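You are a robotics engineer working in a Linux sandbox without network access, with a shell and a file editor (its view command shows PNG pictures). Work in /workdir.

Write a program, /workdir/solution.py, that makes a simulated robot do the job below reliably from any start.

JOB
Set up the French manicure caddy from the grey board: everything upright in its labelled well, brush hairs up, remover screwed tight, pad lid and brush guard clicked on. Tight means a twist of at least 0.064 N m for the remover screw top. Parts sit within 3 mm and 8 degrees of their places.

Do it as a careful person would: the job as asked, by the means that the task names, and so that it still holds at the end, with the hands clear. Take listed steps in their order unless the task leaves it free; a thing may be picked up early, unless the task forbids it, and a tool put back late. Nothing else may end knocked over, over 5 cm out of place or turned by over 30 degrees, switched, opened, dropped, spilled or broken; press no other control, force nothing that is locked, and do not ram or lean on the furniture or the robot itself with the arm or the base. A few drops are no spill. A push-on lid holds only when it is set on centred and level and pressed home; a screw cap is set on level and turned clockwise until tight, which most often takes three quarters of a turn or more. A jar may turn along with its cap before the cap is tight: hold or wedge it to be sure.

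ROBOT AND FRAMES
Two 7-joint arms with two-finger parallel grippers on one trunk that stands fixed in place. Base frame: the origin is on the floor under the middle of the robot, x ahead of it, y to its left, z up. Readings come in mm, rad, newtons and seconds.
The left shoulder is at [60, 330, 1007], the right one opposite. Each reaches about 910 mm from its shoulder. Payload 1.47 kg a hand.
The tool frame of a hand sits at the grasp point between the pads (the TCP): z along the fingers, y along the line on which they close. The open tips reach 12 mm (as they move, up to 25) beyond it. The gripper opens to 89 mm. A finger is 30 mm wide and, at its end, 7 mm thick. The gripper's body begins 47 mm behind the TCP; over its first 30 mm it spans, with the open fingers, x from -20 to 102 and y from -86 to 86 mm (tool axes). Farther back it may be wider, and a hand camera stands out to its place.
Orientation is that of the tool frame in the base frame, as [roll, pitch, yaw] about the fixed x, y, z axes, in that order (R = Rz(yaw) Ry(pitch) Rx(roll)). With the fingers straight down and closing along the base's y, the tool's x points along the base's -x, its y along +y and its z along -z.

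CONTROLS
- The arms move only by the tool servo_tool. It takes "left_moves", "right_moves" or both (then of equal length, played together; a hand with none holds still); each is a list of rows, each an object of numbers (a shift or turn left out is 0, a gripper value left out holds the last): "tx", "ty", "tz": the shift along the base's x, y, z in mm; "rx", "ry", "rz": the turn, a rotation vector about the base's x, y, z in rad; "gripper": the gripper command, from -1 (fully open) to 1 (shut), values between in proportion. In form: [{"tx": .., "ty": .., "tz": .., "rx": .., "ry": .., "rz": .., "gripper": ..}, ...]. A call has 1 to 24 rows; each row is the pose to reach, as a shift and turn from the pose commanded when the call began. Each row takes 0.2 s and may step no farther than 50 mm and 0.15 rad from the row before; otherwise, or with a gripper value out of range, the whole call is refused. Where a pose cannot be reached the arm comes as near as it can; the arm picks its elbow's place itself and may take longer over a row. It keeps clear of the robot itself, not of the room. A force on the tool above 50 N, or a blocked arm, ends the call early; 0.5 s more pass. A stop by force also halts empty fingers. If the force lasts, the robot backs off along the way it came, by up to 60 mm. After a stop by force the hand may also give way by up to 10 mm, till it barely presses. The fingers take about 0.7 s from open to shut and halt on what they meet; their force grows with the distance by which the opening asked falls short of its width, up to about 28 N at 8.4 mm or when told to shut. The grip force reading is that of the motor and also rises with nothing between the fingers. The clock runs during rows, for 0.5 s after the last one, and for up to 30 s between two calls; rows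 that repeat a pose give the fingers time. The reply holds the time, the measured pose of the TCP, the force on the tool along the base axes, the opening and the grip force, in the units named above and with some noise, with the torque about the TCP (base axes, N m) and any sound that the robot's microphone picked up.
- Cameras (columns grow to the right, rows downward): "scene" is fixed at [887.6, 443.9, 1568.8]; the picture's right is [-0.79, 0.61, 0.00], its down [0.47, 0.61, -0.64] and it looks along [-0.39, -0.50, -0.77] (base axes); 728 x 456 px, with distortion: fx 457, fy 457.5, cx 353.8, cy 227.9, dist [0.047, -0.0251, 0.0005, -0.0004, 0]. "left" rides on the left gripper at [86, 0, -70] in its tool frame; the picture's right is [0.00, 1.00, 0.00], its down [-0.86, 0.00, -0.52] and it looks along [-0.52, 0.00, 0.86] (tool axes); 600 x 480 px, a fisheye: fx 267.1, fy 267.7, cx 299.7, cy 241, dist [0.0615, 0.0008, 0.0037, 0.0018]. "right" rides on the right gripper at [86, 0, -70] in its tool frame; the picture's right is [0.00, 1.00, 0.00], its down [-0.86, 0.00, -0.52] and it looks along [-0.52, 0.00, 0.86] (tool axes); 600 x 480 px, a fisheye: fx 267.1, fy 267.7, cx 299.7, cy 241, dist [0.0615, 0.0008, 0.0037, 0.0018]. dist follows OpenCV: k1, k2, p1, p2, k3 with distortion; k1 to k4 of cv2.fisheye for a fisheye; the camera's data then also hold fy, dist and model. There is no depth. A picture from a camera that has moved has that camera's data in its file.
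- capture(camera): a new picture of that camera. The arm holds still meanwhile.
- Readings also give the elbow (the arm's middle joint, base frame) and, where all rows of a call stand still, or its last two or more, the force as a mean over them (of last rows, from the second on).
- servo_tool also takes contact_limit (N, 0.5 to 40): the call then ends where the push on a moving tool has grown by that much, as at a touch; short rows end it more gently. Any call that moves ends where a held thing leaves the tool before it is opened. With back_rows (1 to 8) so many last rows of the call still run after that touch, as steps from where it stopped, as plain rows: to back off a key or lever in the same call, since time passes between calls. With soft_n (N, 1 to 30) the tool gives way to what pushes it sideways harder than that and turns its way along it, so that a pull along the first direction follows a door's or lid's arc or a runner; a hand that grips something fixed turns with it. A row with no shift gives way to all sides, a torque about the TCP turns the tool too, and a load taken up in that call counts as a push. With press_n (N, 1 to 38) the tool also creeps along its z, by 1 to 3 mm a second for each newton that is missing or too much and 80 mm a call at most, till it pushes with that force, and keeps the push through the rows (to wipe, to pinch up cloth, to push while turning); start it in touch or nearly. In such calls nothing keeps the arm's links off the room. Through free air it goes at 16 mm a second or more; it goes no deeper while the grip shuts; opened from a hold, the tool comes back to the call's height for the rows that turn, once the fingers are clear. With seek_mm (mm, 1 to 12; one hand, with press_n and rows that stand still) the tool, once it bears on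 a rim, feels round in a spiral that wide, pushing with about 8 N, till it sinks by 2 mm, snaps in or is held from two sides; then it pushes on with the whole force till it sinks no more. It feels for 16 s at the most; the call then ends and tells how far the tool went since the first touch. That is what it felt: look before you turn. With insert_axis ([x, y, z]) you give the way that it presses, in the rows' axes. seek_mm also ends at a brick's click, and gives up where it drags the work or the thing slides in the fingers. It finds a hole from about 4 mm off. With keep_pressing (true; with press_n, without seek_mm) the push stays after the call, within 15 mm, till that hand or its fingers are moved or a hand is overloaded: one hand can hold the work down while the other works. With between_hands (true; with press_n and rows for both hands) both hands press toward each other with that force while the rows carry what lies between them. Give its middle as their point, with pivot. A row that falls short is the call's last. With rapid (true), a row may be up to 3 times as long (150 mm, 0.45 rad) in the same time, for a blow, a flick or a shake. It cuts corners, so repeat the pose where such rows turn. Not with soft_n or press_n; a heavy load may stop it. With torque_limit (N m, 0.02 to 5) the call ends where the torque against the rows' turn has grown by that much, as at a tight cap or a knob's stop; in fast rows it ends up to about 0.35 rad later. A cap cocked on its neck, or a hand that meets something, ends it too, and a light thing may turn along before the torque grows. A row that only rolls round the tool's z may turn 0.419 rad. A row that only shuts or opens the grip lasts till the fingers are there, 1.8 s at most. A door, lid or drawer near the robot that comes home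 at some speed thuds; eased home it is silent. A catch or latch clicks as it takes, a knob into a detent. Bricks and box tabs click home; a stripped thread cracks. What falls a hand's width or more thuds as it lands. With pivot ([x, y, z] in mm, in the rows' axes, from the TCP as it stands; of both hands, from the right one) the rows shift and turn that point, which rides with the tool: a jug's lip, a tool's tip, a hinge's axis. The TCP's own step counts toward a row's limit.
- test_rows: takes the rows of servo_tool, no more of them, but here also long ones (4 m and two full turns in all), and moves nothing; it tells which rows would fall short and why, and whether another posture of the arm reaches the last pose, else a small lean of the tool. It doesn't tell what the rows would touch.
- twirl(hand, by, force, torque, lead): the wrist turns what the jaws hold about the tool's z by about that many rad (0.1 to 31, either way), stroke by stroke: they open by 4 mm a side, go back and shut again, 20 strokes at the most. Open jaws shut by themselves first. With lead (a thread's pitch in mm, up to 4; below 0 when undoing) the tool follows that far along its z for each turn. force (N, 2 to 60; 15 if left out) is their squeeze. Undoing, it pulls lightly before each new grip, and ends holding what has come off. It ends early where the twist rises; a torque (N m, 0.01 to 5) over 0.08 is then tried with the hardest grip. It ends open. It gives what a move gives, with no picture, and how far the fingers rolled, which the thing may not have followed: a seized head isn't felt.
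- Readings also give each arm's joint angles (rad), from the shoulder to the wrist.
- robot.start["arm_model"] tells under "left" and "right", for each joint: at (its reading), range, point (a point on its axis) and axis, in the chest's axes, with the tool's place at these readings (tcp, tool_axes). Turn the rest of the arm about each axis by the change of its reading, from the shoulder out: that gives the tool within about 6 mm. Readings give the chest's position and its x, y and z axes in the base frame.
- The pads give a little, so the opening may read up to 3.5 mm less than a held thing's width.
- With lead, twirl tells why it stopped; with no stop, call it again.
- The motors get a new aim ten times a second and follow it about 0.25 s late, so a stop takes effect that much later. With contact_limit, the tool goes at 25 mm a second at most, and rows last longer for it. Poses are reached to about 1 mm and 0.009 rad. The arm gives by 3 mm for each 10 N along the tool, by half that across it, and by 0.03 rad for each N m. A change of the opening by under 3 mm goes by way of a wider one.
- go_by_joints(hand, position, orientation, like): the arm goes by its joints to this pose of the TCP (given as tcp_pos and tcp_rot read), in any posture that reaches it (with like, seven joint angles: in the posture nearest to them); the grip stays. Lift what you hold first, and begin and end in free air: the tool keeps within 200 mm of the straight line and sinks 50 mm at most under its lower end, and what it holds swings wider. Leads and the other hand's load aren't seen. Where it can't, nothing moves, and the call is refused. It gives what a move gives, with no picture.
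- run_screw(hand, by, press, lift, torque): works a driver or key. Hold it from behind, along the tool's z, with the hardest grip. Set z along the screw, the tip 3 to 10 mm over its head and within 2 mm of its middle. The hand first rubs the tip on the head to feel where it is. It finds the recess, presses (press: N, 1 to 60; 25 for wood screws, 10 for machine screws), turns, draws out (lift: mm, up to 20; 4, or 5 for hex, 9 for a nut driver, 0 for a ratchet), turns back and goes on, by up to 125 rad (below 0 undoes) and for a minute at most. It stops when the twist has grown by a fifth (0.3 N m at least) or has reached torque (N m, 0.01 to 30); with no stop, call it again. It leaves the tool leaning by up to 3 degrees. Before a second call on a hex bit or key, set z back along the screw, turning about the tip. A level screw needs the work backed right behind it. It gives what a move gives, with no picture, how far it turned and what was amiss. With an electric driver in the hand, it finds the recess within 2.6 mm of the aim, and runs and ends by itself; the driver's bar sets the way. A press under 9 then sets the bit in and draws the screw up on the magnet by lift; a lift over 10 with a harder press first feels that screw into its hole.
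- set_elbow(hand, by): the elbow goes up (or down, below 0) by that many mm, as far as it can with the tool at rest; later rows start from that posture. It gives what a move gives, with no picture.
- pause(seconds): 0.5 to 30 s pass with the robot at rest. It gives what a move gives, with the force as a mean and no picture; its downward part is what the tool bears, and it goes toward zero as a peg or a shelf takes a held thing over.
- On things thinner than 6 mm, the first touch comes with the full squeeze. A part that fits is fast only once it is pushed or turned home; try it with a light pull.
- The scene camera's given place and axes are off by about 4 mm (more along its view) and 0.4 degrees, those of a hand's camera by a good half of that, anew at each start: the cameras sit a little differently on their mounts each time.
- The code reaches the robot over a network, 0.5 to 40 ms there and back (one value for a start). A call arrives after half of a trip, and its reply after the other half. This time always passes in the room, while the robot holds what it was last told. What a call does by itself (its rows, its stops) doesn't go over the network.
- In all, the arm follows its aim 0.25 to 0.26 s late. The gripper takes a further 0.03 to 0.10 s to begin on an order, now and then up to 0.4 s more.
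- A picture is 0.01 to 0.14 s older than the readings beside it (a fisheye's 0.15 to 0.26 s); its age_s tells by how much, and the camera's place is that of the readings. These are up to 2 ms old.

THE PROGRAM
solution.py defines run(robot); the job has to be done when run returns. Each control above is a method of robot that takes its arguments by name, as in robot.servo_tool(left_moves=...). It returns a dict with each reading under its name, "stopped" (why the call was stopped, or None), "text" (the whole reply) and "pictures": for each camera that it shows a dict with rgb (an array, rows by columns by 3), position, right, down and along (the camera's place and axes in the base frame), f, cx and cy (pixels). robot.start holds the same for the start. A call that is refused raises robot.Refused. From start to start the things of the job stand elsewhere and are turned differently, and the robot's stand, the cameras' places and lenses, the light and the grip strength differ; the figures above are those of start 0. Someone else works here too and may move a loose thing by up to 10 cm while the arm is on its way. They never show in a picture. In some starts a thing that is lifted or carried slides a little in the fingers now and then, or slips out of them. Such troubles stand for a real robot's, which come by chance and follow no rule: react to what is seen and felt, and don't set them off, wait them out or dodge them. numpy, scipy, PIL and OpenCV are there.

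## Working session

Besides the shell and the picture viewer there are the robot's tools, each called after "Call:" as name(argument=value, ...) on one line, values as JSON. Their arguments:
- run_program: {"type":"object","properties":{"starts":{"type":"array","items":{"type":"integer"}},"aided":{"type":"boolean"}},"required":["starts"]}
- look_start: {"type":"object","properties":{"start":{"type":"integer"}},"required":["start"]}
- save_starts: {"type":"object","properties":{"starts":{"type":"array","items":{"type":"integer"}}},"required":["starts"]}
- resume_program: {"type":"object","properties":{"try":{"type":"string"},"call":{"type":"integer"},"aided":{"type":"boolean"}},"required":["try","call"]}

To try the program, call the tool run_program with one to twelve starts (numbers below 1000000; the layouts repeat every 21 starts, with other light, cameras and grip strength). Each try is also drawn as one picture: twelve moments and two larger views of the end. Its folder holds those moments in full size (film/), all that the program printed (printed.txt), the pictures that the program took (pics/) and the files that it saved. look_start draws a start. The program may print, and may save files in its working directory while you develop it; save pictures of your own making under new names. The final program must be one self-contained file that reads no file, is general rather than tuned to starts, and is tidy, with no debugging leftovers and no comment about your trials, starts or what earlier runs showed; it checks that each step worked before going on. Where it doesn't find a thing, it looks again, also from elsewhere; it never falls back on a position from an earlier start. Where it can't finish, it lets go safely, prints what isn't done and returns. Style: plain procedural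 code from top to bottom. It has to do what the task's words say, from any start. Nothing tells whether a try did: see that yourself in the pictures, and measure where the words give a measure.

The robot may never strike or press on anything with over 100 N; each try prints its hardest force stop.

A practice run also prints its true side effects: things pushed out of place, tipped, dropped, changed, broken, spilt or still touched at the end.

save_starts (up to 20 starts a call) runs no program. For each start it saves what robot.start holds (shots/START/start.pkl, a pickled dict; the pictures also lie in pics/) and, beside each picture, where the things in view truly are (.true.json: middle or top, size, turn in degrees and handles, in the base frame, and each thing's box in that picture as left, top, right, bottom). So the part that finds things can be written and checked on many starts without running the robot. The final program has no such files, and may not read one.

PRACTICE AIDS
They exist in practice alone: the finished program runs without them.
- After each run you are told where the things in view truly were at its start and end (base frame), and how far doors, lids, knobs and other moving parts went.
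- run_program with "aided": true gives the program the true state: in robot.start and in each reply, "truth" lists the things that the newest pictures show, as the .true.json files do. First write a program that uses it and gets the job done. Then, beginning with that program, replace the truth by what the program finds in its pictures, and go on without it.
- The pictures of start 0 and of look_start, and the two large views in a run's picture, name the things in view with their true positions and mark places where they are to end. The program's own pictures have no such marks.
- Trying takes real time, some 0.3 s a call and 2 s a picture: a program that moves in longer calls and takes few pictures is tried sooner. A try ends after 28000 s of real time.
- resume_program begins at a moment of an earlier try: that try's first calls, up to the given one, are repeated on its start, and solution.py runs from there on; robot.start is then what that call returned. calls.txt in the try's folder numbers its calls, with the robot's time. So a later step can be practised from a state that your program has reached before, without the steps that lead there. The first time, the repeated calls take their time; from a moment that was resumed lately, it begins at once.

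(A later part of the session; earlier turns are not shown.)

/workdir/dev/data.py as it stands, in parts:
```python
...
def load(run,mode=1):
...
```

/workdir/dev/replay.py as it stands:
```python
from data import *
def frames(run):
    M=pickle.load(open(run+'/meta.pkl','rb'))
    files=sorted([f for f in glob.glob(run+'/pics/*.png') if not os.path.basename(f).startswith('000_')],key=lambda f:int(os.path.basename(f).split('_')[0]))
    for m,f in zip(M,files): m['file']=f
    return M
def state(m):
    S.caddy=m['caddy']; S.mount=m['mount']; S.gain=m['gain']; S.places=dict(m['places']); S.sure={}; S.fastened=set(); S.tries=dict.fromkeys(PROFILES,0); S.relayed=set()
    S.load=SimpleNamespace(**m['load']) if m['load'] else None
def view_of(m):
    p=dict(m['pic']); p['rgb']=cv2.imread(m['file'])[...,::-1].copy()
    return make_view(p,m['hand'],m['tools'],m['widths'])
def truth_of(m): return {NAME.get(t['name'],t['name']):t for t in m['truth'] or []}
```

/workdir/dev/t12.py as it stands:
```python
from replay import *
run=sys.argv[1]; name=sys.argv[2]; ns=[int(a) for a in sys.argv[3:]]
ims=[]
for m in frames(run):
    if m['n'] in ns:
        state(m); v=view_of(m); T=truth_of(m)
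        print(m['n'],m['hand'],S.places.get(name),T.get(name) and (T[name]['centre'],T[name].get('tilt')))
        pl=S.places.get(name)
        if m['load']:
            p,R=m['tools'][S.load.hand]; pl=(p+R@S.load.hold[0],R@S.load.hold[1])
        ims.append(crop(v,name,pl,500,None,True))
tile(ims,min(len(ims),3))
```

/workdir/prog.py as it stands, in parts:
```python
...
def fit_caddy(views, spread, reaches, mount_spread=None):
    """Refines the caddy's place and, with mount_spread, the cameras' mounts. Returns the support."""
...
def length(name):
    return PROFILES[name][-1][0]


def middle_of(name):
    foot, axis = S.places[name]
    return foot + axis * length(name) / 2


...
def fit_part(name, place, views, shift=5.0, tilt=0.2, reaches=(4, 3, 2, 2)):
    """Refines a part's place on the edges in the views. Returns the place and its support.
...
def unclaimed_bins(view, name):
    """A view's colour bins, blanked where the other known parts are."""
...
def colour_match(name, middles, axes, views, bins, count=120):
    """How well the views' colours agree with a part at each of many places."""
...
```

View /workdir/pics/a.png

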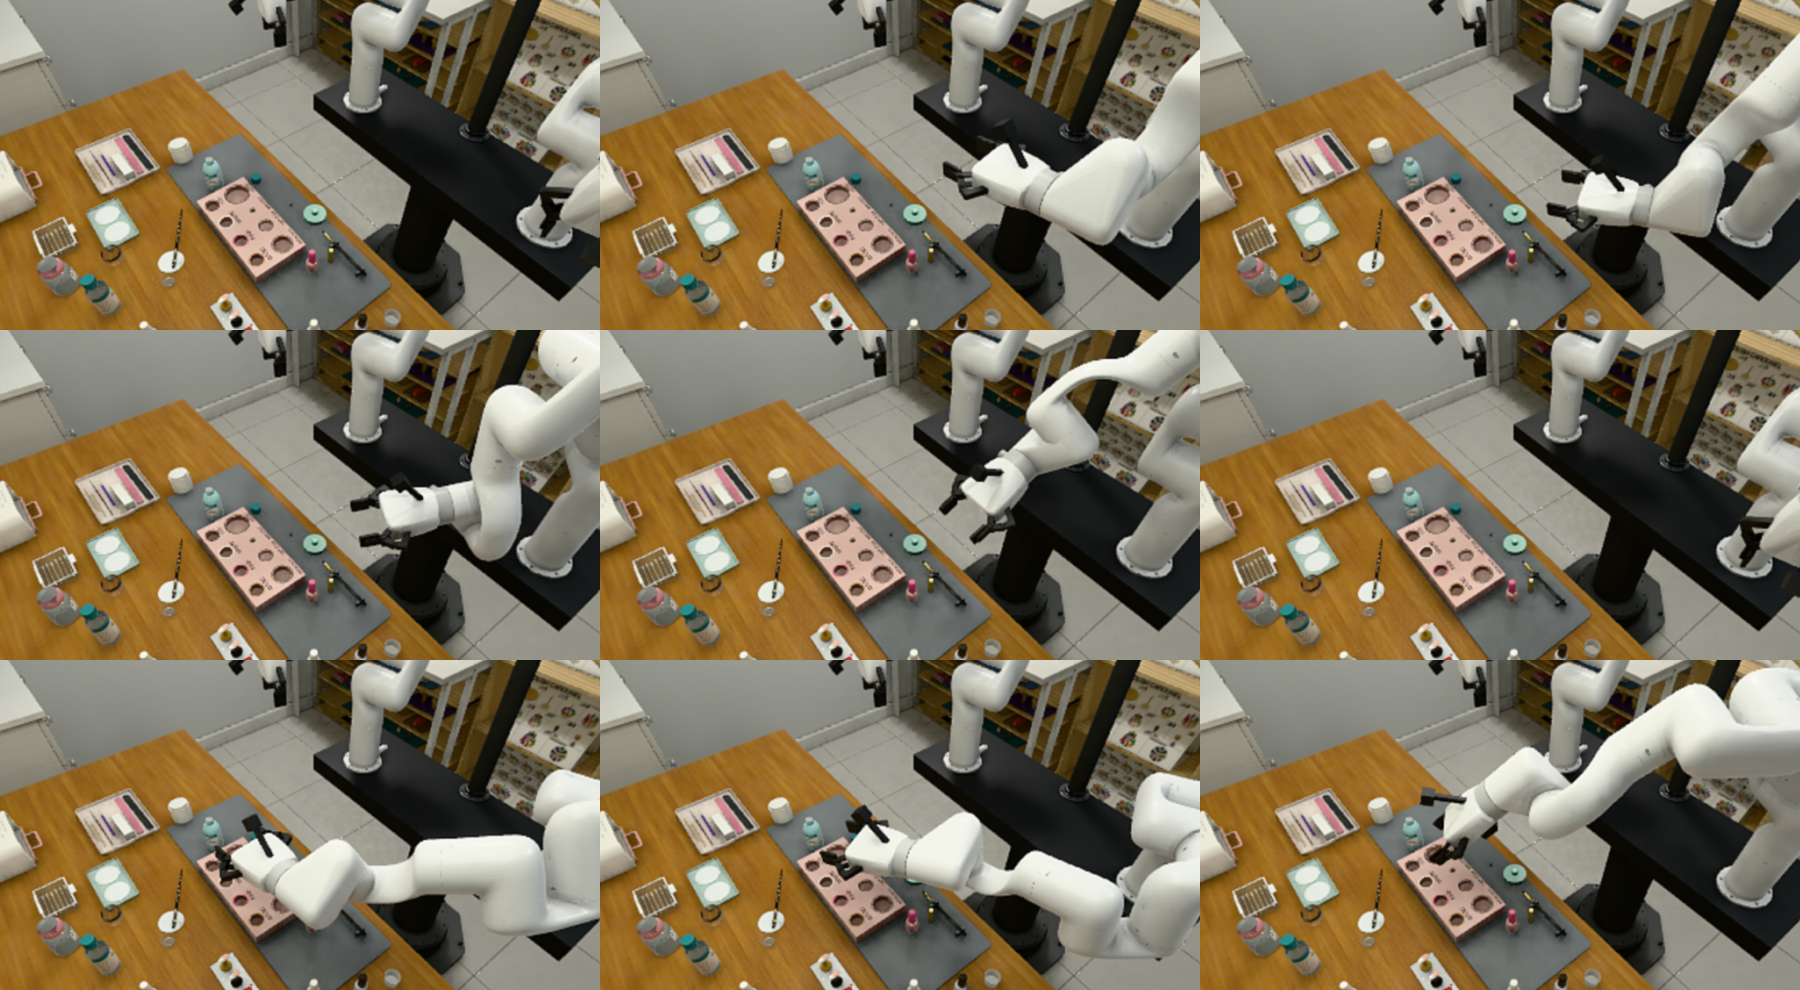

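```bash
cd /workdir && python3 - <<'E'
import json,numpy as np,cv2
c=json.load(open('start0/pics/000_scene.json'))
K=np.array([[c['f'],0,c['cx']],[0,c['fy'],c['cy']],[0,0,1]])
R=np.array([c['right'],c['down'],c['along']]).T
for n,p in dict(mast=(474,131),mastL=(463,125),mastR=(486,128),right=(362,101),left=(545,228),c1=(314,93),c2=(337,77),c3=(560,287)).items():
    u=cv2.undistortPoints(np.array([[p]],float)*728/640,K,np.array(c['dist']))[0,0]
    d=R@np.r_[u,1]; print(n,(np.array(c['position'])+d*(740-c['position'][2])/d[2]).round())
E
```

```text
mast [-105.  -11.  740.]
mastL [-101.  -50.  740.]
mastR [-145.    3.  740.]
right [  65. -337.  740.]
left [ 57. 331. 740.]
c1 [ 165. -471.  740.]
c2 [  41. -495.  740.]
c3 [179. 443. 740.]
```

```bash
cd /workdir && cat dev/t11.py dev/t10.py dev/t7.py; grep -h -A0 "in_hand\|measure_hold \[" runs/013_start4[2568]/log.txt | cut -c1-100 | head -60
```

```text
from replay import *
rng=np.random.default_rng(0); R=[]
for run in sys.argv[1:]:
  for m in frames(run):
    if 'pick_up' not in m['where']: continue
    state(m); v=view_of(m); T=truth_of(m)
    for n in list(S.places):
        if n in WELLS and is_home(n) or np.linalg.norm(middle_of(n)-v.eye)>260: continue
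        pl0=S.places[n]
        for fake in (0,1):
            if fake:
                d=rng.uniform(25,70)*heading(rng.uniform(0,7)); f=pl0[0]+d; f[2]+=ground(f[None])[0]-ground(pl0[0][None])[0]; S.places[n]=(f,pl0[1])
            vis=visible(n,v)
            if vis>.5:
                pl,sup=fit_part(n,S.places[n],[v]); b=unclaimed_bins(v,n)
                cm=colour_match(n,(pl[0]+pl[1]*length(n)/2)[None],pl[1][None],[v],[b])[0]
                R.append((fake,n,sup,cm,vis))
        S.places[n]=pl0
for n in PROFILES:
    for fake in (0,1):
        a=np.array([r[2:] for r in R if r[0]==fake and r[1]==n])
        if len(a): print('%-13s fake%d n%d'%(n,fake,len(a)),'sup',np.percentile(a[:,0],[0,10,50,90,100]),'match',np.percentile(a[:,1],[0,10,50,90,100]),'sure',np.percentile(a[:,0]*np.clip(a[:,1],.01,1)**.5,[0,100]))
from replay import *
run=sys.argv[1]; M=frames(run); ims=[]; done=set()
for i,m in enumerate(M[:-1]):
    if m['where'].endswith('carry_out>capture') and M[i+1]['where']==m['where'] and M[i-1]['where']!=m['where']:
        state(m); name=M[i-1]['load']['name']; V=[view_of(m),view_of(M[i+1])]
        pl,sup=fit_part(name,S.places[name],V)
        bins=[unclaimed_bins(v,name) for v in V]
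        cm=[colour_match(name,(pl[0]+pl[1]*length(name)/2)[None],pl[1][None],[v],[b])[0] for v,b in zip(V,bins)]
        print(name,'sup %.2f'%sup,np.round(cm,2),'air',air_under(name,pl[0][None],pl[1][None]),(pl[0]+pl[1]*length(name)/2),truth_of(m).get(name,{}).get('centre'))
        state(M[i-1]); W=[view_of(M[i-2]),view_of(M[i-1])]
        pl2,sup2=fit_part(name,S.places[name],W,np.array([4,4,6]),.12); print('     held sup %.2f'%sup2,(pl2[0]+pl2[1]*length(name)/2),truth_of(M[i-1]).get(name,{}).get('centre'))
        ims+=[crop(v,name,pl2,200) for v in W]+[crop(v,name,pl,200) for v in V]
tile(ims,8)
from data import *
import time
for run in (RUNS if len(sys.argv)<2 else [r for r in RUNS if r[-2:] in sys.argv[1:]]):
    V,T=calibrated(run); pl=true_places(run,V,T); S.gain={}; S.tries=dict.fromkeys(PROFILES,0); S.sure={}; S.places={}
    sv=[v for v in V if v.tag in('cal','survey')]; balance_colours(sv)
    sv=[v for v in V if v.tag=='survey']
    t=time.time(); search(list(PROFILES),sv,WORK_LOW,WORK_HIGH); o=[]
    for n in PROFILES:
        if n not in S.places: o.append('%s MISSING %.2f'%(n,S.sure[n])); continue
        p=S.places[n]; e=np.linalg.norm(p[0]+p[1]*length(n)/2-T[n]['centre']); a=np.degrees(np.arccos(min(1,p[1]@pl[n][1])))
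        o.append(('%s %.2f'%(n[:7],S.sure[n]))+(' BAD(%.1f,%.0f)'%(e,a) if e>2.2 or a>4 else ''))
    print(run[-2:],'%.0fs'%(time.time()-t),'; '.join(o),flush=True)
import resource; print(resource.getrusage(0).ru_maxrss/1000)
    in_hand [-11.29  -0.    69.12] [ 0.2   0.   -0.98]
--
    measure_hold ['left', 'right'] [-11.6   -0.13  69.28] [ 0.21  0.   -0.98] caddy [ 646.99 -100.24
--
    in_hand [-12.34  -0.    68.58] [ 0.21  0.   -0.98]
--
    measure_hold ['right', 'left'] [-12.81   0.51  69.17] [ 0.22 -0.01 -0.98] caddy [646.88 -99.99 7
--
    in_hand [-21.86  -0.    64.05] [ 0.41  0.   -0.91]
--
    measure_hold ['left', 'right'] [-22.62  -0.44  64.43] [ 0.42  0.02 -0.91] caddy [ 647.07 -100.21
--
    in_hand [-31.55   0.    60.08] [ 0.59 -0.   -0.81]
--
    measure_hold ['right', 'left'] [-31.52   0.45  60.09] [ 0.59 -0.01 -0.81] caddy [ 647.16 -100.17
--
    in_hand [-0.42  0.   75.06] [ 0. -0. -1.]
--
    measure_hold ['right', 'left'] [-0.8   0.37 75.19] [ 0.01 -0.01 -1.  ] caddy [647.2  -99.78 796.
--
    in_hand [-0.57  0.   38.59] [ 0.01  0.   -1.  ]
--
    measure_hold ['left', 'right'] [-0.77  0.07 38.56] [ 0.    0.01 -1.  ] caddy [ 647.04 -100.29  7
--
    in_hand [-0.09 -0.   53.6 ] [ 0.01 -0.   -1.  ]
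--
    measure_hold ['right', 'left'] [ 0.33  0.25 52.04] [ 0. -0. -1.] caddy [ 647.01 -100.03  796.38 
--
    in_hand [-74.37   0.    20.4 ] [ 1. -0. -0.]
--
    measure_hold ['left', 'right'] [-73.96   0.63  17.38] [ 1.   -0.    0.02] caddy [ 646.91 -100.26
--
    measure_hold ['left', 'right'] [-73.74   0.94  16.54] [ 1.   -0.01  0.03] caddy [ 646.96 -100.09
--
    in_hand [-0.2   0.   30.44] [-0.  0. -1.]
--
    measure_hold ['right', 'left'] [-1.13  0.31 28.95] [-0.01 -0.02 -1.  ] caddy [647.06 -99.78 796.
--
    in_hand [ 0.   -0.   38.82] [ 0.  0. -1.]
--
    measure_hold ['right', 'left'] [-0.09  0.21 37.73] [-0.   -0.02 -1.  ] caddy [647.14 -99.8  796.
--
    in_hand [ 0.77 -0.   50.03] [ 0. -0. -1.]
--
    measure_hold ['right', 'left'] [ 2.25 -0.3  49.73] [-0.02 -0.   -1.  ] caddy [647.48 -99.85 796.
--
    in_hand [ 0.48  0.   70.39] [ 0. -0. -1.]
--
    measure_hold ['right', 'left'] [-0.48  1.06 70.59] [ 0.02 -0.02 -1.  ] caddy [547.09 -50.12 796.
--
    in_hand [-0.55 -0.   68.99] [-0. -0. -1.]
--
    measure_hold ['left', 'right'] [-1.3   0.03 69.34] [ 0.01  0.   -1.  ] caddy [547.02 -50.26 796.
--
    in_hand [ 0.48 -0.   68.98] [-0.  0. -1.]
--
    measure_hold ['left', 'right'] [ 0.14  0.08 68.94] [ 0.   -0.01 -1.  ] caddy [547.02 -50.2  796.
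--
    in_hand [-0.85  0.   68.92] [ 0.  0. -1.]
--
```

```bash
cd /workdir && cat > dev/t14.py <<'E'
from replay import *
for run in sys.argv[1:]:
    M=frames(run); out=[]
    for i,m in enumerate(M):
        if 'measure_hold' in m['where'] and m['hand']==m['load']['hand']:
            state(m); n=S.load.name; T=truth_of(m)
            if n not in T: continue
            d=np.array(T[n]['centre'])-middle_of(n); tl=T[n]['tilt']
            if np.abs(d).max()>2.2 or tl>3: out.append('%s #%d %s tilt %s'%(n,m['n'],d.round(1),tl))
    print(run[-7:],'; '.join(out))
E
OMP_NUM_THREADS=1 python3 dev/t14.py runs/012_start* runs/013_start*; awk '/first_reachable remover/{f=1} f{print; n++} n>48{exit}' runs/013_start49/log.txt | cut -c1-200
```

```text
start23 
start26 
start42 
start43 brush #420 [ 0.8 -0.3 15.8] tilt 2
start45 top coat #193 [  0.   -0.5 -12.7] tilt 0
start46 dip cup #260 [ 1.4 -0.1  9.2] tilt 4
start48 pink polish #263 [ 0.3 -0.1 -0. ] tilt 20; pad tub #411 [ 0.2  0.2 -4.7] tilt 0
start49 remover #258 [0.5 1.  1.3] tilt 5
start50 remover #441 [ 0.3  1.1 -0.1] tilt 4; remover #450 [-0.6  0.5  1.3] tilt 4; remover #459 [ 0.4 -0.6  1.6] tilt 5; screw top #712 [-0.1 -0.1  2.4] tilt 1
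start51 top coat #165 [-0.3 -0.4 -4.1] tilt 0
    first_reachable remover left cost 0.6 (best 0.6) pitch 24 w60 pick [ 668.67 -117.6   840.71   -0.7     0.32   -0.27] put [615.57 200.69 855.13  -0.17   0.41  -0.07]
remover: left hand, to its place
#210 t319 l carry_out>pick_up>travel n15 p[670.8, -118.5, 924.0] F[0.2, -0.4, 0.1] Mz-0.03 w60.3   
#211 t320 l carry_out>pick_up>look n1 p[669.9, -119.5, 922.3] F[0.4, -0.3, -0.5] Mz0.01 w60.3   
#212 capture left carry_out>pick_up>look>capture
    examine remover 0.76 moved 0.4
    examine brush guard 0.86 moved 0.4
#213 t323 l carry_out>pick_up>travel n9 p[667.9, -117.9, 912.7] F[-0.1, 0.9, 0.0] Mz0.03 w60.3   
#214 t324 l carry_out>pick_up>look n1 p[667.9, -117.8, 912.2] F[-0.1, -0.6, -0.2] Mz-0.02 w60.3   
#215 capture left carry_out>pick_up>look>capture
    examine remover 0.77 moved 1.0
    examine pad tub 0.84 moved 1.6
    examine brush guard 0.51 moved 0.3
#216 t325 l carry_out>pick_up>move n2 p[668.2, -119.0, 884.9] F[-0.4, -0.5, -1.2] Mz-0.02 w60.3   
#217 t327 l carry_out>pick_up>creep>move n6 p[670.6, -117.8, 863.7] F[0.4, 0.1, 0.7] Mz-0.01 w60.3 {'contact_limit': 5}  
#218 t328 l carry_out>pick_up>creep>move n6 p[667.7, -117.9, 841.6] F[-0.7, -0.7, 0.1] Mz0.02 w60.3 {'contact_limit': 5}  
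#219 t329 l carry_out>pick_up>set_opening n1 p[667.8, -117.6, 841.6] F[0.0, 1.0, 0.7] Mz0.05 w41.9   
    in_hand [-24.49  -0.    71.17] [ 0.41 -0.   -0.91]
#220 t330 l carry_out>carry_over>move n3 p[667.6, -117.4, 852.5] F[0.2, -1.0, -1.4] Mz-0.03 w41.9   
#221 t335 l carry_out>carry_over>travel n22 p[612.2, 198.6, 893.8] F[0.1, 0.0, -0.7] Mz0.04 w41.9   
#223 t340 r carry_out>carry_over>watch>travel n14 p[496.5, 145.2, 921.8] F[0.4, -1.3, -0.7] Mz0.02 w19.5   
#224 t342 r carry_out>carry_over>watch>move n4 p[493.8, 146.2, 855.0] F[0.4, 0.3, 0.6] Mz0.00 w19.5   
    watch True [491.05 146.56 851.78  -0.52   0.5    0.87]
#225 t342 l carry_out>fit_in>move n1 p[613.3, 199.2, 888.1] F[-0.2, 0.1, -1.2] Mz0.01 w41.9 {'contact_limit': 5}  
#226 t343 l carry_out>fit_in n1 p[613.2, 199.5, 888.1] F[0.0, -0.1, -0.9] Mz-0.01 w41.9   
#227 capture left carry_out>fit_in>measure_hold>joint_views>capture
#228 capture right carry_out>fit_in>measure_hold>joint_views>capture
    measure_hold ['left', 'right'] [-24.79  -0.38  71.15] [ 0.41  0.01 -0.91] caddy [646.86  99.56 796.35  -0.  ]
#229 t344 l carry_out>fit_in>lower>creep>move n2 p[615.5, 201.9, 880.2] F[-0.5, -0.3, -0.8] Mz-0.03 w41.9 {'contact_limit': 5}  
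#230 t345 l carry_out>fit_in>lower>creep>move n2 p[614.5, 202.3, 875.4] F[0.8, -0.4, -2.0] Mz0.01 w41.9 {'contact_limit': 5}  
#231 t347 l carry_out>fit_in>lower>creep>move n6 p[615.1, 201.5, 855.2] F[-0.3, -0.6, 0.3] Mz0.00 w41.9 {'contact_limit': 5} stopped in row 6 (left hand): TOUCH 
    lower off [ 0.89 -0.11 -0.17]
#232 t348 l carry_out>let_go>set_opening n1 p[615.1, 201.5, 855.2] F[0.1, 0.0, 0.7] Mz-0.01 w60.0   
#233 t349 l carry_out>let_go>move n3 p[613.8, 202.0, 875.7] F[-0.1, 0.1, 0.2] Mz0.01 w60.0   
#234 t350 l carry_out>let_go>move n2 p[615.0, 201.7, 909.4] F[0.4, 0.1, -0.3] Mz0.03 w60.0   
#235 t351 l carry_out n1 p[615.1, 201.7, 909.5] F[-0.6, -0.1, -0.6] Mz0.00 w60.0   
#236 capture left carry_out>capture
#237 capture right carry_out>capture
    examine remover 0.50 moved 2.7
remover: sure 0.50, off [-0.8 -2.3 -1.2], tilt 2.1
#238 t356 r carry_out>park>travel n17 p[333.2, -418.5, 1034.3] F[0.3, -0.3, -0.3] Mz-0.01 w19.5   [0.094, -0.702, -0.293, 2.421, -0.199, 1.407, 0.192]
#239 t359 l carry_out>park>travel n11 p[332.2, 422.2, 1032.8] F[-0.1, 0.2, -1.2] Mz-0.04 w60.0   [-0.524, -0.679, 0.141, 2.433, 0.099, 1.379, -0.136]
    first_reachable remover left cost 0.0 (best 0.0) pitch 0 w60 pick [619.46 196.73 856.03  -0.17  -0.    -0.  ] put [620.94 199.58 856.04  -0.17   0.     0.  ]
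remover: left hand, to its place
#241 t363 l carry_out>pick_up>travel n13 p[619.5, 197.1, 922.6] F[-0.2, -0.4, -0.5] Mz0.03 w60.0   
#242 t363 l carry_out>pick_up>look n1 p[619.4, 197.2, 922.5] F[0.1, 0.0, 0.4] Mz0.00 w60.0   
#243 capture left carry_out>pick_up>look>capture
    examine remover 0.18 moved 1.0
#244 t366 l carry_out>pick_up>travel n9 p[619.0, 198.3, 907.2] F[-0.6, -0.1, 0.3] Mz0.02 w60.0   
```

```bash
cd /workdir && cat > dev/t15.py <<'E'
from replay import *
def aligned(views):
    fit_caddy(views, np.array([1, 1, 0.5, 0.003]), (3, 2))
    caddy = S.caddy
    for view in views:
        fit_caddy([view], np.array([0.5, 0.5, 0.3, 0.0001]), (2,))
        view.eye, S.caddy = view.eye - (S.caddy - caddy)[:3], caddy
    return views
if __name__=='__main__':
  for run in sys.argv[1:]:
    M=frames(run)
    for i,m in enumerate(M[:-1]):
        if 'measure_hold' in m['where'] and m['hand']==m['load']['hand']:
            state(m); n=S.load.name; T=truth_of(m)
            if n not in T: continue
            V=aligned([view_of(m)]+([view_of(M[i+1])] if M[i+1]['n']==m['n']+1 else []))
            foot,axis=S.places[n]; tz=T[n]['centre'][2]; bins=[unclaimed_bins(v,n) for v in V]
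            o=[]; R=[]
            for slid in (0,5,10,15):
                pl,sup=fit_part(n,(foot-slid*UP,axis),V,np.array([4,4,6]),.12); mid=pl[0]+pl[1]*length(n)/2
                cm=colour_match(n,mid[None],pl[1][None],V,bins)[0]
                o.append('%5.1f s%.2f c%5.2f'%(mid[2]-tz,sup,cm)); R.append((mid[2]-tz,sup,cm))
            R=np.array(R); good=np.abs(R[:,0]-(1.2 if n in STAGES[0] else 0))<3
            margin=R[good,1].max()-R[~good,1].max() if good.any() and (~good).any() else -1
            if margin<.12: print(run[-2:],m['n'],'%-12s'%n,len(V),' | '.join(o))
E
OMP_NUM_THREADS=1 python3 dev/t15.py runs/012_start* runs/013_start*
```

```text
23 98 base coat    2  -0.6 s0.59 c 0.93 |  -4.8 s0.53 c 0.67 |  -9.6 s0.40 c 0.31 | -14.5 s0.33 c 0.12
23 160 white polish 2  -0.1 s0.68 c 0.78 |  -5.4 s0.56 c 0.65 | -10.4 s0.47 c 0.60 | -15.1 s0.45 c 0.41
23 319 brush        2   1.3 s0.70 c 0.16 |  -3.9 s0.68 c 0.12 | -10.2 s0.57 c-0.06 | -14.5 s0.61 c-0.06
23 326 brush        2   1.7 s0.76 c 0.27 |  -3.6 s0.65 c 0.07 |  -7.7 s0.64 c 0.01 | -13.5 s0.64 c-0.06
26 129 pink polish  2   1.4 s0.51 c 1.01 |  -2.4 s0.45 c 1.02 |  -7.3 s0.51 c 0.73 | -12.9 s0.39 c 0.56
26 341 brush        2   0.4 s0.71 c 0.54 |  -4.5 s0.58 c 0.31 |  -9.5 s0.53 c-0.00 | -15.5 s0.59 c-0.07
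42 323 brush        2   1.5 s0.66 c 0.21 |  -2.7 s0.56 c-0.00 |  -9.1 s0.49 c-0.11 | -14.1 s0.55 c-0.16
42 330 brush        2   1.8 s0.66 c 0.23 |  -2.6 s0.57 c 0.01 |  -9.1 s0.51 c-0.14 | -12.7 s0.56 c-0.17
43 98 base coat    2  -0.0 s0.64 c 0.56 |  -5.1 s0.53 c 0.50 |  -9.5 s0.41 c 0.30 | -15.5 s0.34 c-0.01
43 163 white polish 2   0.7 s0.63 c-0.20 |  -4.7 s0.53 c-0.46 |  -9.5 s0.47 c-0.45 | -13.3 s0.39 c-0.58
43 194 top coat     2  -1.1 s0.60 c 0.83 |  -5.3 s0.57 c 0.67 |  -9.6 s0.39 c 0.33 | -16.1 s0.36 c-0.06
43 413 brush        2  -1.5 s0.67 c 0.35 |  -6.7 s0.64 c-0.06 | -10.9 s0.60 c-0.07 | -16.0 s0.67 c-0.26
43 420 brush        2 -16.0 s0.61 c-0.19 | -20.2 s0.60 c-0.12 | -26.0 s0.63 c-0.27 | -29.1 s0.61 c-0.22
45 326 brush        2   0.6 s0.67 c 0.26 |  -4.3 s0.64 c 0.15 |  -9.4 s0.60 c-0.08 | -14.0 s0.60 c-0.13
46 193 top coat     2  -0.4 s0.62 c 0.67 |  -4.0 s0.50 c 0.53 |  -9.1 s0.37 c 0.37 | -15.2 s0.34 c-0.10
46 260 dip cup      2  -9.5 s0.24 c 0.63 | -13.6 s0.21 c 0.28 | -18.6 s0.27 c-0.01 | -23.4 s0.26 c-0.21
46 328 brush        2   1.0 s0.78 c 0.26 |  -4.4 s0.65 c 0.14 |  -9.8 s0.61 c-0.03 | -15.2 s0.68 c 0.05
48 316 pink polish  2   0.3 s0.52 c 0.93 |  -5.3 s0.51 c 0.82 | -10.2 s0.34 c 0.61 | -14.9 s0.35 c 0.42
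48 443 brush        2   0.9 s0.70 c 0.45 |  -3.9 s0.63 c 0.28 |  -9.9 s0.59 c 0.12 | -14.5 s0.66 c 0.14
49 195 pink polish  2  -0.2 s0.69 c 0.81 |  -2.0 s0.67 c 0.86 |  -8.7 s0.44 c 0.71 | -13.8 s0.35 c 0.63
49 258 remover      2  -1.3 s0.39 c 0.47 |  -6.8 s0.40 c 0.38 | -11.4 s0.46 c 0.41 | -15.9 s0.38 c 0.15
49 313 remover      2  -0.5 s0.64 c 0.49 |  -5.6 s0.43 c 0.36 | -10.5 s0.44 c 0.37 | -15.9 s0.55 c 0.21
49 416 brush        2   1.7 s0.69 c 0.33 |  -2.9 s0.61 c 0.18 |  -8.2 s0.54 c 0.06 | -12.9 s0.59 c-0.03
50 98 base coat    2  -0.7 s0.60 c 0.87 |  -5.5 s0.49 c 0.64 |  -9.9 s0.39 c 0.29 | -15.1 s0.32 c 0.03
50 131 pink polish  2  -0.2 s0.59 c 0.64 |  -5.1 s0.47 c 0.33 | -10.0 s0.36 c 0.10 | -14.5 s0.29 c-0.10
50 253 top coat     2   0.0 s0.57 c 0.71 |  -5.9 s0.50 c 0.56 | -10.8 s0.35 c 0.18 | -16.6 s0.32 c-0.11
50 678 brush        2   0.6 s0.69 c 0.43 |  -4.0 s0.56 c 0.19 |  -9.6 s0.56 c-0.08 | -14.5 s0.57 c-0.17
51 133 pink polish  2  -0.3 s0.59 c 0.93 |  -5.5 s0.50 c 0.59 | -10.4 s0.44 c 0.49 | -14.8 s0.38 c 0.13
51 165 top coat     2   3.0 s0.53 c 0.60 |   0.2 s0.61 c 0.77 |  -5.4 s0.59 c 0.41 | -10.4 s0.41 c 0.13
51 314 brush        2   0.9 s0.73 c 0.50 |  -3.1 s0.61 c 0.16 |  -9.1 s0.57 c-0.13 | -13.9 s0.63 c-0.08
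51 445 white polish 2  -1.1 s0.66 c-0.06 |  -4.2 s0.55 c-0.08 |  -9.3 s0.42 c-0.19 | -15.7 s0.42 c-0.29
```

```bash
cd /workdir && awk '/first_reachable dip cup/{f=1} f{print; n++} n>44{exit}' runs/013_start46/log.txt | grep -v "examine\|capture" | cut -c1-210; sed -n '/^#241 /,/^#275 /p' runs/013_start49/log.txt | grep -v "capture" | cut -c1-200
```

```text
    first_reachable dip cup left cost 0.0 (best 0.0) pitch 0 w50 pick [511.88 276.77 801.02   0.     0.28  -0.  ] put [670.97 132.53 826.32  -0.87   0.     0.  ]
dip cup: left hand, to its place
#242 t375 l carry_out>pick_up>travel n13 p[512.6, 274.9, 918.8] F[-1.0, -1.1, -0.6] Mz0.00 w49.4   
#243 t376 l carry_out>pick_up>look n1 p[512.6, 275.4, 918.6] F[0.1, 0.1, -0.2] Mz-0.01 w49.4   
#245 t378 l carry_out>pick_up>travel n9 p[511.8, 276.1, 913.4] F[0.0, 0.1, -0.1] Mz-0.01 w49.4   
#246 t379 l carry_out>pick_up>look n1 p[511.6, 275.7, 913.5] F[0.5, -1.4, 0.0] Mz0.02 w49.4   
#248 t380 l carry_out>pick_up>move n4 p[510.3, 275.4, 847.2] F[-0.3, -0.2, -0.6] Mz-0.01 w49.4   
#249 t382 l carry_out>pick_up>creep>move n6 p[512.9, 276.3, 822.0] F[0.3, 0.4, -0.2] Mz0.01 w49.4 {'contact_limit': 5}  
#250 t384 l carry_out>pick_up>creep>move n6 p[511.3, 277.3, 800.2] F[0.0, -0.1, 0.2] Mz0.01 w49.4 {'contact_limit': 5}  
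#251 t385 l carry_out>pick_up>set_opening n1 p[511.7, 277.4, 800.6] F[-0.5, 0.5, 1.6] Mz-0.01 w28.6   
    in_hand [-0.39  0.   38.23] [ 0.01 -0.   -1.  ]
#252 t386 l carry_out>carry_over>move n3 p[511.6, 276.6, 812.5] F[0.2, 0.4, 0.1] Mz-0.05 w28.6   
#253 t390 l carry_out>carry_over>travel n14 p[672.0, 134.9, 916.9] F[0.2, -0.1, 0.1] Mz0.00 w28.6   
#255 t395 r carry_out>carry_over>watch>travel n22 p[549.4, -54.0, 917.8] F[-0.2, -0.1, 0.9] Mz-0.01 w19.5   
#256 t396 r carry_out>carry_over>watch>travel n5 p[598.4, 28.8, 918.5] F[0.2, 0.3, 0.2] Mz0.02 w19.5   
#257 t397 r carry_out>carry_over>watch>move n3 p[598.4, 27.4, 869.0] F[-0.9, 0.2, -0.6] Mz0.02 w19.5   
    watch True [596.84  26.66 870.14   2.09   0.97   0.26]
#258 t401 l carry_out>fit_in>move n9 p[671.6, 133.9, 849.4] F[0.1, 0.0, 0.0] Mz-0.02 w28.6 {'contact_limit': 5}  
#259 t401 l carry_out>fit_in n1 p[671.6, 133.9, 849.4] F[-0.1, 0.7, -0.2] Mz0.00 w28.6   
    measure_hold ['left', 'right'] [-0.39  0.   38.23] [ 0.01 -0.   -1.  ] caddy [696.91  99.89 796.28  -0.  ]
#262 t403 l carry_out>fit_in>lower>creep>move n2 p[671.3, 132.4, 842.6] F[0.5, -0.6, -0.2] Mz0.01 w28.6 {'contact_limit': 5}  
#263 t404 l carry_out>fit_in>lower>creep>move n2 p[670.6, 132.3, 837.6] F[0.7, 0.0, -0.6] Mz-0.02 w28.6 {'contact_limit': 5}  
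#264 t405 l carry_out>fit_in>lower>creep>move n4 p[669.9, 133.2, 822.9] F[-0.4, 0.6, 0.1] Mz0.00 w28.6 {'contact_limit': 5}  
    lower off [-1.23  0.29 -3.11]
#265 t406 l carry_out>let_go>set_opening n1 p[669.9, 133.1, 822.9] F[0.0, -0.9, 1.1] Mz0.02 w49.5   
#266 t407 l carry_out>let_go>move n3 p[670.4, 133.5, 842.6] F[-0.2, 0.6, -0.5] Mz-0.05 w49.5   
#267 t408 l carry_out>let_go>move n2 p[670.7, 132.5, 877.1] F[0.0, 1.4, -0.4] Mz0.01 w49.5   
#268 t409 l carry_out n1 p[670.8, 132.7, 877.0] F[-0.3, -0.5, 1.4] Mz0.02 w49.5   
dip cup: sure 0.80, off [ 0.8  0.3 -0.6], tilt 0.5
#271 t414 r carry_out>park>travel n22 p[408.5, -287.2, 979.3] F[0.4, 0.9, -1.2] Mz0.00 w19.5   [0.33, -0.668, -0.213, 2.674, -0.134, 0.827, -0.19]
#272 t416 r carry_out>park>travel n8 p[329.8, -419.8, 1027.8] F[0.4, -0.5, 0.2] Mz0.02 w19.5   [0.028, -0.709, -0.258, 2.452, -0.171, 1.382, 0.161]
#273 t420 l carry_out>park>travel n14 p[331.5, 420.4, 1028.2] F[-0.1, 0.1, 0.2] Mz0.02 w49.5   [-0.314, -0.668, -0.007, 2.445, -0.002, 1.367, -0.021]
    first_reachable pad tub right cost 0.3 (best 0.3) pitch 12 w74 pick [ 590.75 -170.01  819.93    0.35    0.2     0.07] put [670.8    5.69 833.65   0.52   0.18   0.1 ]
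pad tub: right hand, to its place
#241 t363 l carry_out>pick_up>travel n13 p[619.5, 197.1, 922.6] F[-0.2, -0.4, -0.5] Mz0.03 w60.0   
#242 t363 l carry_out>pick_up>look n1 p[619.4, 197.2, 922.5] F[0.1, 0.0, 0.4] Mz0.00 w60.0   
    examine remover 0.18 moved 1.0
#244 t366 l carry_out>pick_up>travel n9 p[619.0, 198.3, 907.2] F[-0.6, -0.1, 0.3] Mz0.02 w60.0   
#245 t367 l carry_out>pick_up>look n1 p[618.9, 198.3, 907.2] F[-0.1, -0.1, 0.2] Mz0.00 w60.0   
    examine remover 0.29 moved 0.8
#247 t368 l carry_out>pick_up>move n1 p[619.2, 198.3, 900.4] F[-0.2, 0.1, 0.4] Mz0.00 w60.0   
#248 t369 l carry_out>pick_up>creep>move n6 p[618.5, 194.6, 877.9] F[0.2, 0.5, 0.7] Mz0.02 w60.0 {'contact_limit': 5}  
#249 t371 l carry_out>pick_up>creep>move n6 p[618.9, 195.1, 855.6] F[-0.7, 0.9, 0.7] Mz-0.03 w60.0 {'contact_limit': 5}  
#250 t373 l carry_out>pick_up>set_opening n1 p[619.0, 195.7, 856.3] F[1.2, 2.0, 0.0] Mz0.01 w42.7   
    in_hand [-0.2  -0.   75.95] [ 0.01 -0.   -1.  ]
#251 t374 l carry_out>carry_over>move n3 p[619.0, 194.8, 868.6] F[-0.2, 0.0, -1.6] Mz0.01 w42.7   
#252 t375 l carry_out>carry_over>travel n5 p[621.3, 199.4, 895.3] F[-0.3, 0.5, 0.2] Mz0.02 w42.7   
#254 t379 r carry_out>carry_over>watch>travel n14 p[493.6, 145.5, 921.4] F[-0.2, 0.1, -0.1] Mz0.02 w19.5   
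#255 t381 r carry_out>carry_over>watch>move n4 p[494.3, 146.1, 855.0] F[-0.2, -0.3, 0.5] Mz0.01 w19.5   
    watch True [490.95 146.42 851.5   -0.52   0.5    0.87]
#256 t382 l carry_out>fit_in>move n1 p[621.3, 199.3, 888.9] F[-0.1, -0.8, -0.3] Mz-0.02 w42.7 {'contact_limit': 5}  
#257 t382 l carry_out>fit_in n1 p[621.1, 199.2, 888.8] F[0.2, 0.3, -1.8] Mz0.01 w42.7   
    measure_hold ['left', 'right'] [-0.38 -0.74 86.01] [ 0.02  0.01 -1.  ] caddy [646.93  99.59 796.19  -0.  ]
#260 t384 l carry_out>fit_in>lower>creep>move n1 p[619.3, 200.4, 891.3] F[1.0, -0.2, -1.1] Mz-0.01 w42.7 {'contact_limit': 5}  
#261 t384 l carry_out>fit_in>lower>creep>move n2 p[619.5, 200.1, 885.2] F[-0.7, 0.1, -1.6] Mz0.00 w42.7 {'contact_limit': 5}  
#262 t386 l carry_out>fit_in>lower>creep>move n6 p[620.5, 199.2, 869.6] F[0.5, 0.5, -0.4] Mz-0.03 w42.7 {'contact_limit': 5} stopped in row 6 (left hand): TOUCH 
    lower off [ 0.98 -1.44  3.42]
#263 t387 l carry_out>let_go>set_opening n1 p[620.5, 199.3, 869.6] F[0.3, 0.9, -0.6] Mz-0.01 w59.9   
#264 t388 l carry_out>let_go>move n3 p[620.3, 200.2, 889.0] F[0.8, -0.6, -0.9] Mz-0.03 w59.9   
#265 t389 l carry_out>let_go>move n2 p[620.1, 198.6, 923.8] F[-0.1, -0.5, -0.4] Mz0.00 w59.9   
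#266 t390 l carry_out n1 p[620.3, 198.7, 923.9] F[0.2, 0.3, 0.3] Mz0.01 w59.9   
    examine remover 0.18 moved 2.3
remover: sure 0.18, off [-2.   0.8  0.7], tilt 1.3
#269 t395 r carry_out>park>travel n17 p[335.7, -422.8, 1034.0] F[0.0, 0.0, -0.3] Mz-0.01 w19.5   [0.103, -0.691, -0.309, 2.414, -0.208, 1.403, 0.182]
#270 t398 l carry_out>park>travel n9 p[333.8, 421.2, 1028.2] F[-0.1, -0.7, 0.4] Mz0.03 w59.9   [-0.293, -0.665, -0.021, 2.445, -0.012, 1.358, -0.007]
    first_reachable remover left cost 0.0 (best 0.0) pitch 0 w60 pick [618.41 200.77 855.87  -0.17  -0.    -0.  ] put [620.96 199.6  855.87  -0.17   0.     0.  ]
remover: left hand, to its place
#272 t403 l carry_out>pick_up>travel n13 p[616.5, 202.0, 923.1] F[0.3, -0.3, -0.1] Mz-0.01 w59.9   
#273 t404 l carry_out>pick_up>look n1 p[617.2, 201.3, 923.1] F[0.1, 0.5, 0.5] Mz-0.02 w59.9   
    examine remover 0.08 moved 0.2
not where it was: remover
#275 t408 l recover>park>travel n13 p[331.6, 419.4, 1028.2] F[0.1, 0.5, -0.7] Mz-0.02 w59.9   [-0.302, -0.668, -0.012, 2.445, -0.007, 1.368, -0.01]
```

```bash
cd /workdir && OMP_NUM_THREADS=1 python3 dev/t12.py runs/013_start49 remover 227 228 236 237 243 246 && cp pics/a.png pics/b.png && OMP_NUM_THREADS=1 python3 dev/t12.py runs/013_start46 "dip cup" 244 247 260 261
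```

```text
227 left (array([620.05, 198.27, 813.16]), array([-0.,  0.,  1.])) ([620.0, 198.0, 862.0], 1)
228 right (array([620.05, 198.27, 813.16]), array([-0.,  0.,  1.])) ([620.0, 198.0, 862.0], 1)
236 left (array([620.94, 199.58, 780.35]), array([0., 0., 1.])) ([621.0, 200.0, 829.0], 0)
237 right (array([620.94, 199.58, 780.35]), array([0., 0., 1.])) ([621.0, 200.0, 829.0], 0)
243 left (array([619.46, 196.73, 780.35]), array([0., 0., 1.])) ([621.0, 200.0, 829.0], 0)
246 left (array([619.46, 196.73, 780.35]), array([0., 0., 1.])) ([621.0, 200.0, 829.0], 0)
244 left (array([522.38, 276.72, 763.92]), array([-0.27,  0.  ,  0.96])) ([519.0, 277.0, 776.0], 17)
247 left (array([522.38, 276.72, 763.92]), array([-0.27,  0.  ,  0.96])) ([519.0, 277.0, 776.0], 17)
260 left (array([671.65, 134.06, 811.17]), array([-0., -0.,  1.])) ([673.0, 134.0, 833.0], 4)
261 right (array([671.65, 134.06, 811.17]), array([-0., -0.,  1.])) ([673.0, 134.0, 833.0], 4)
```

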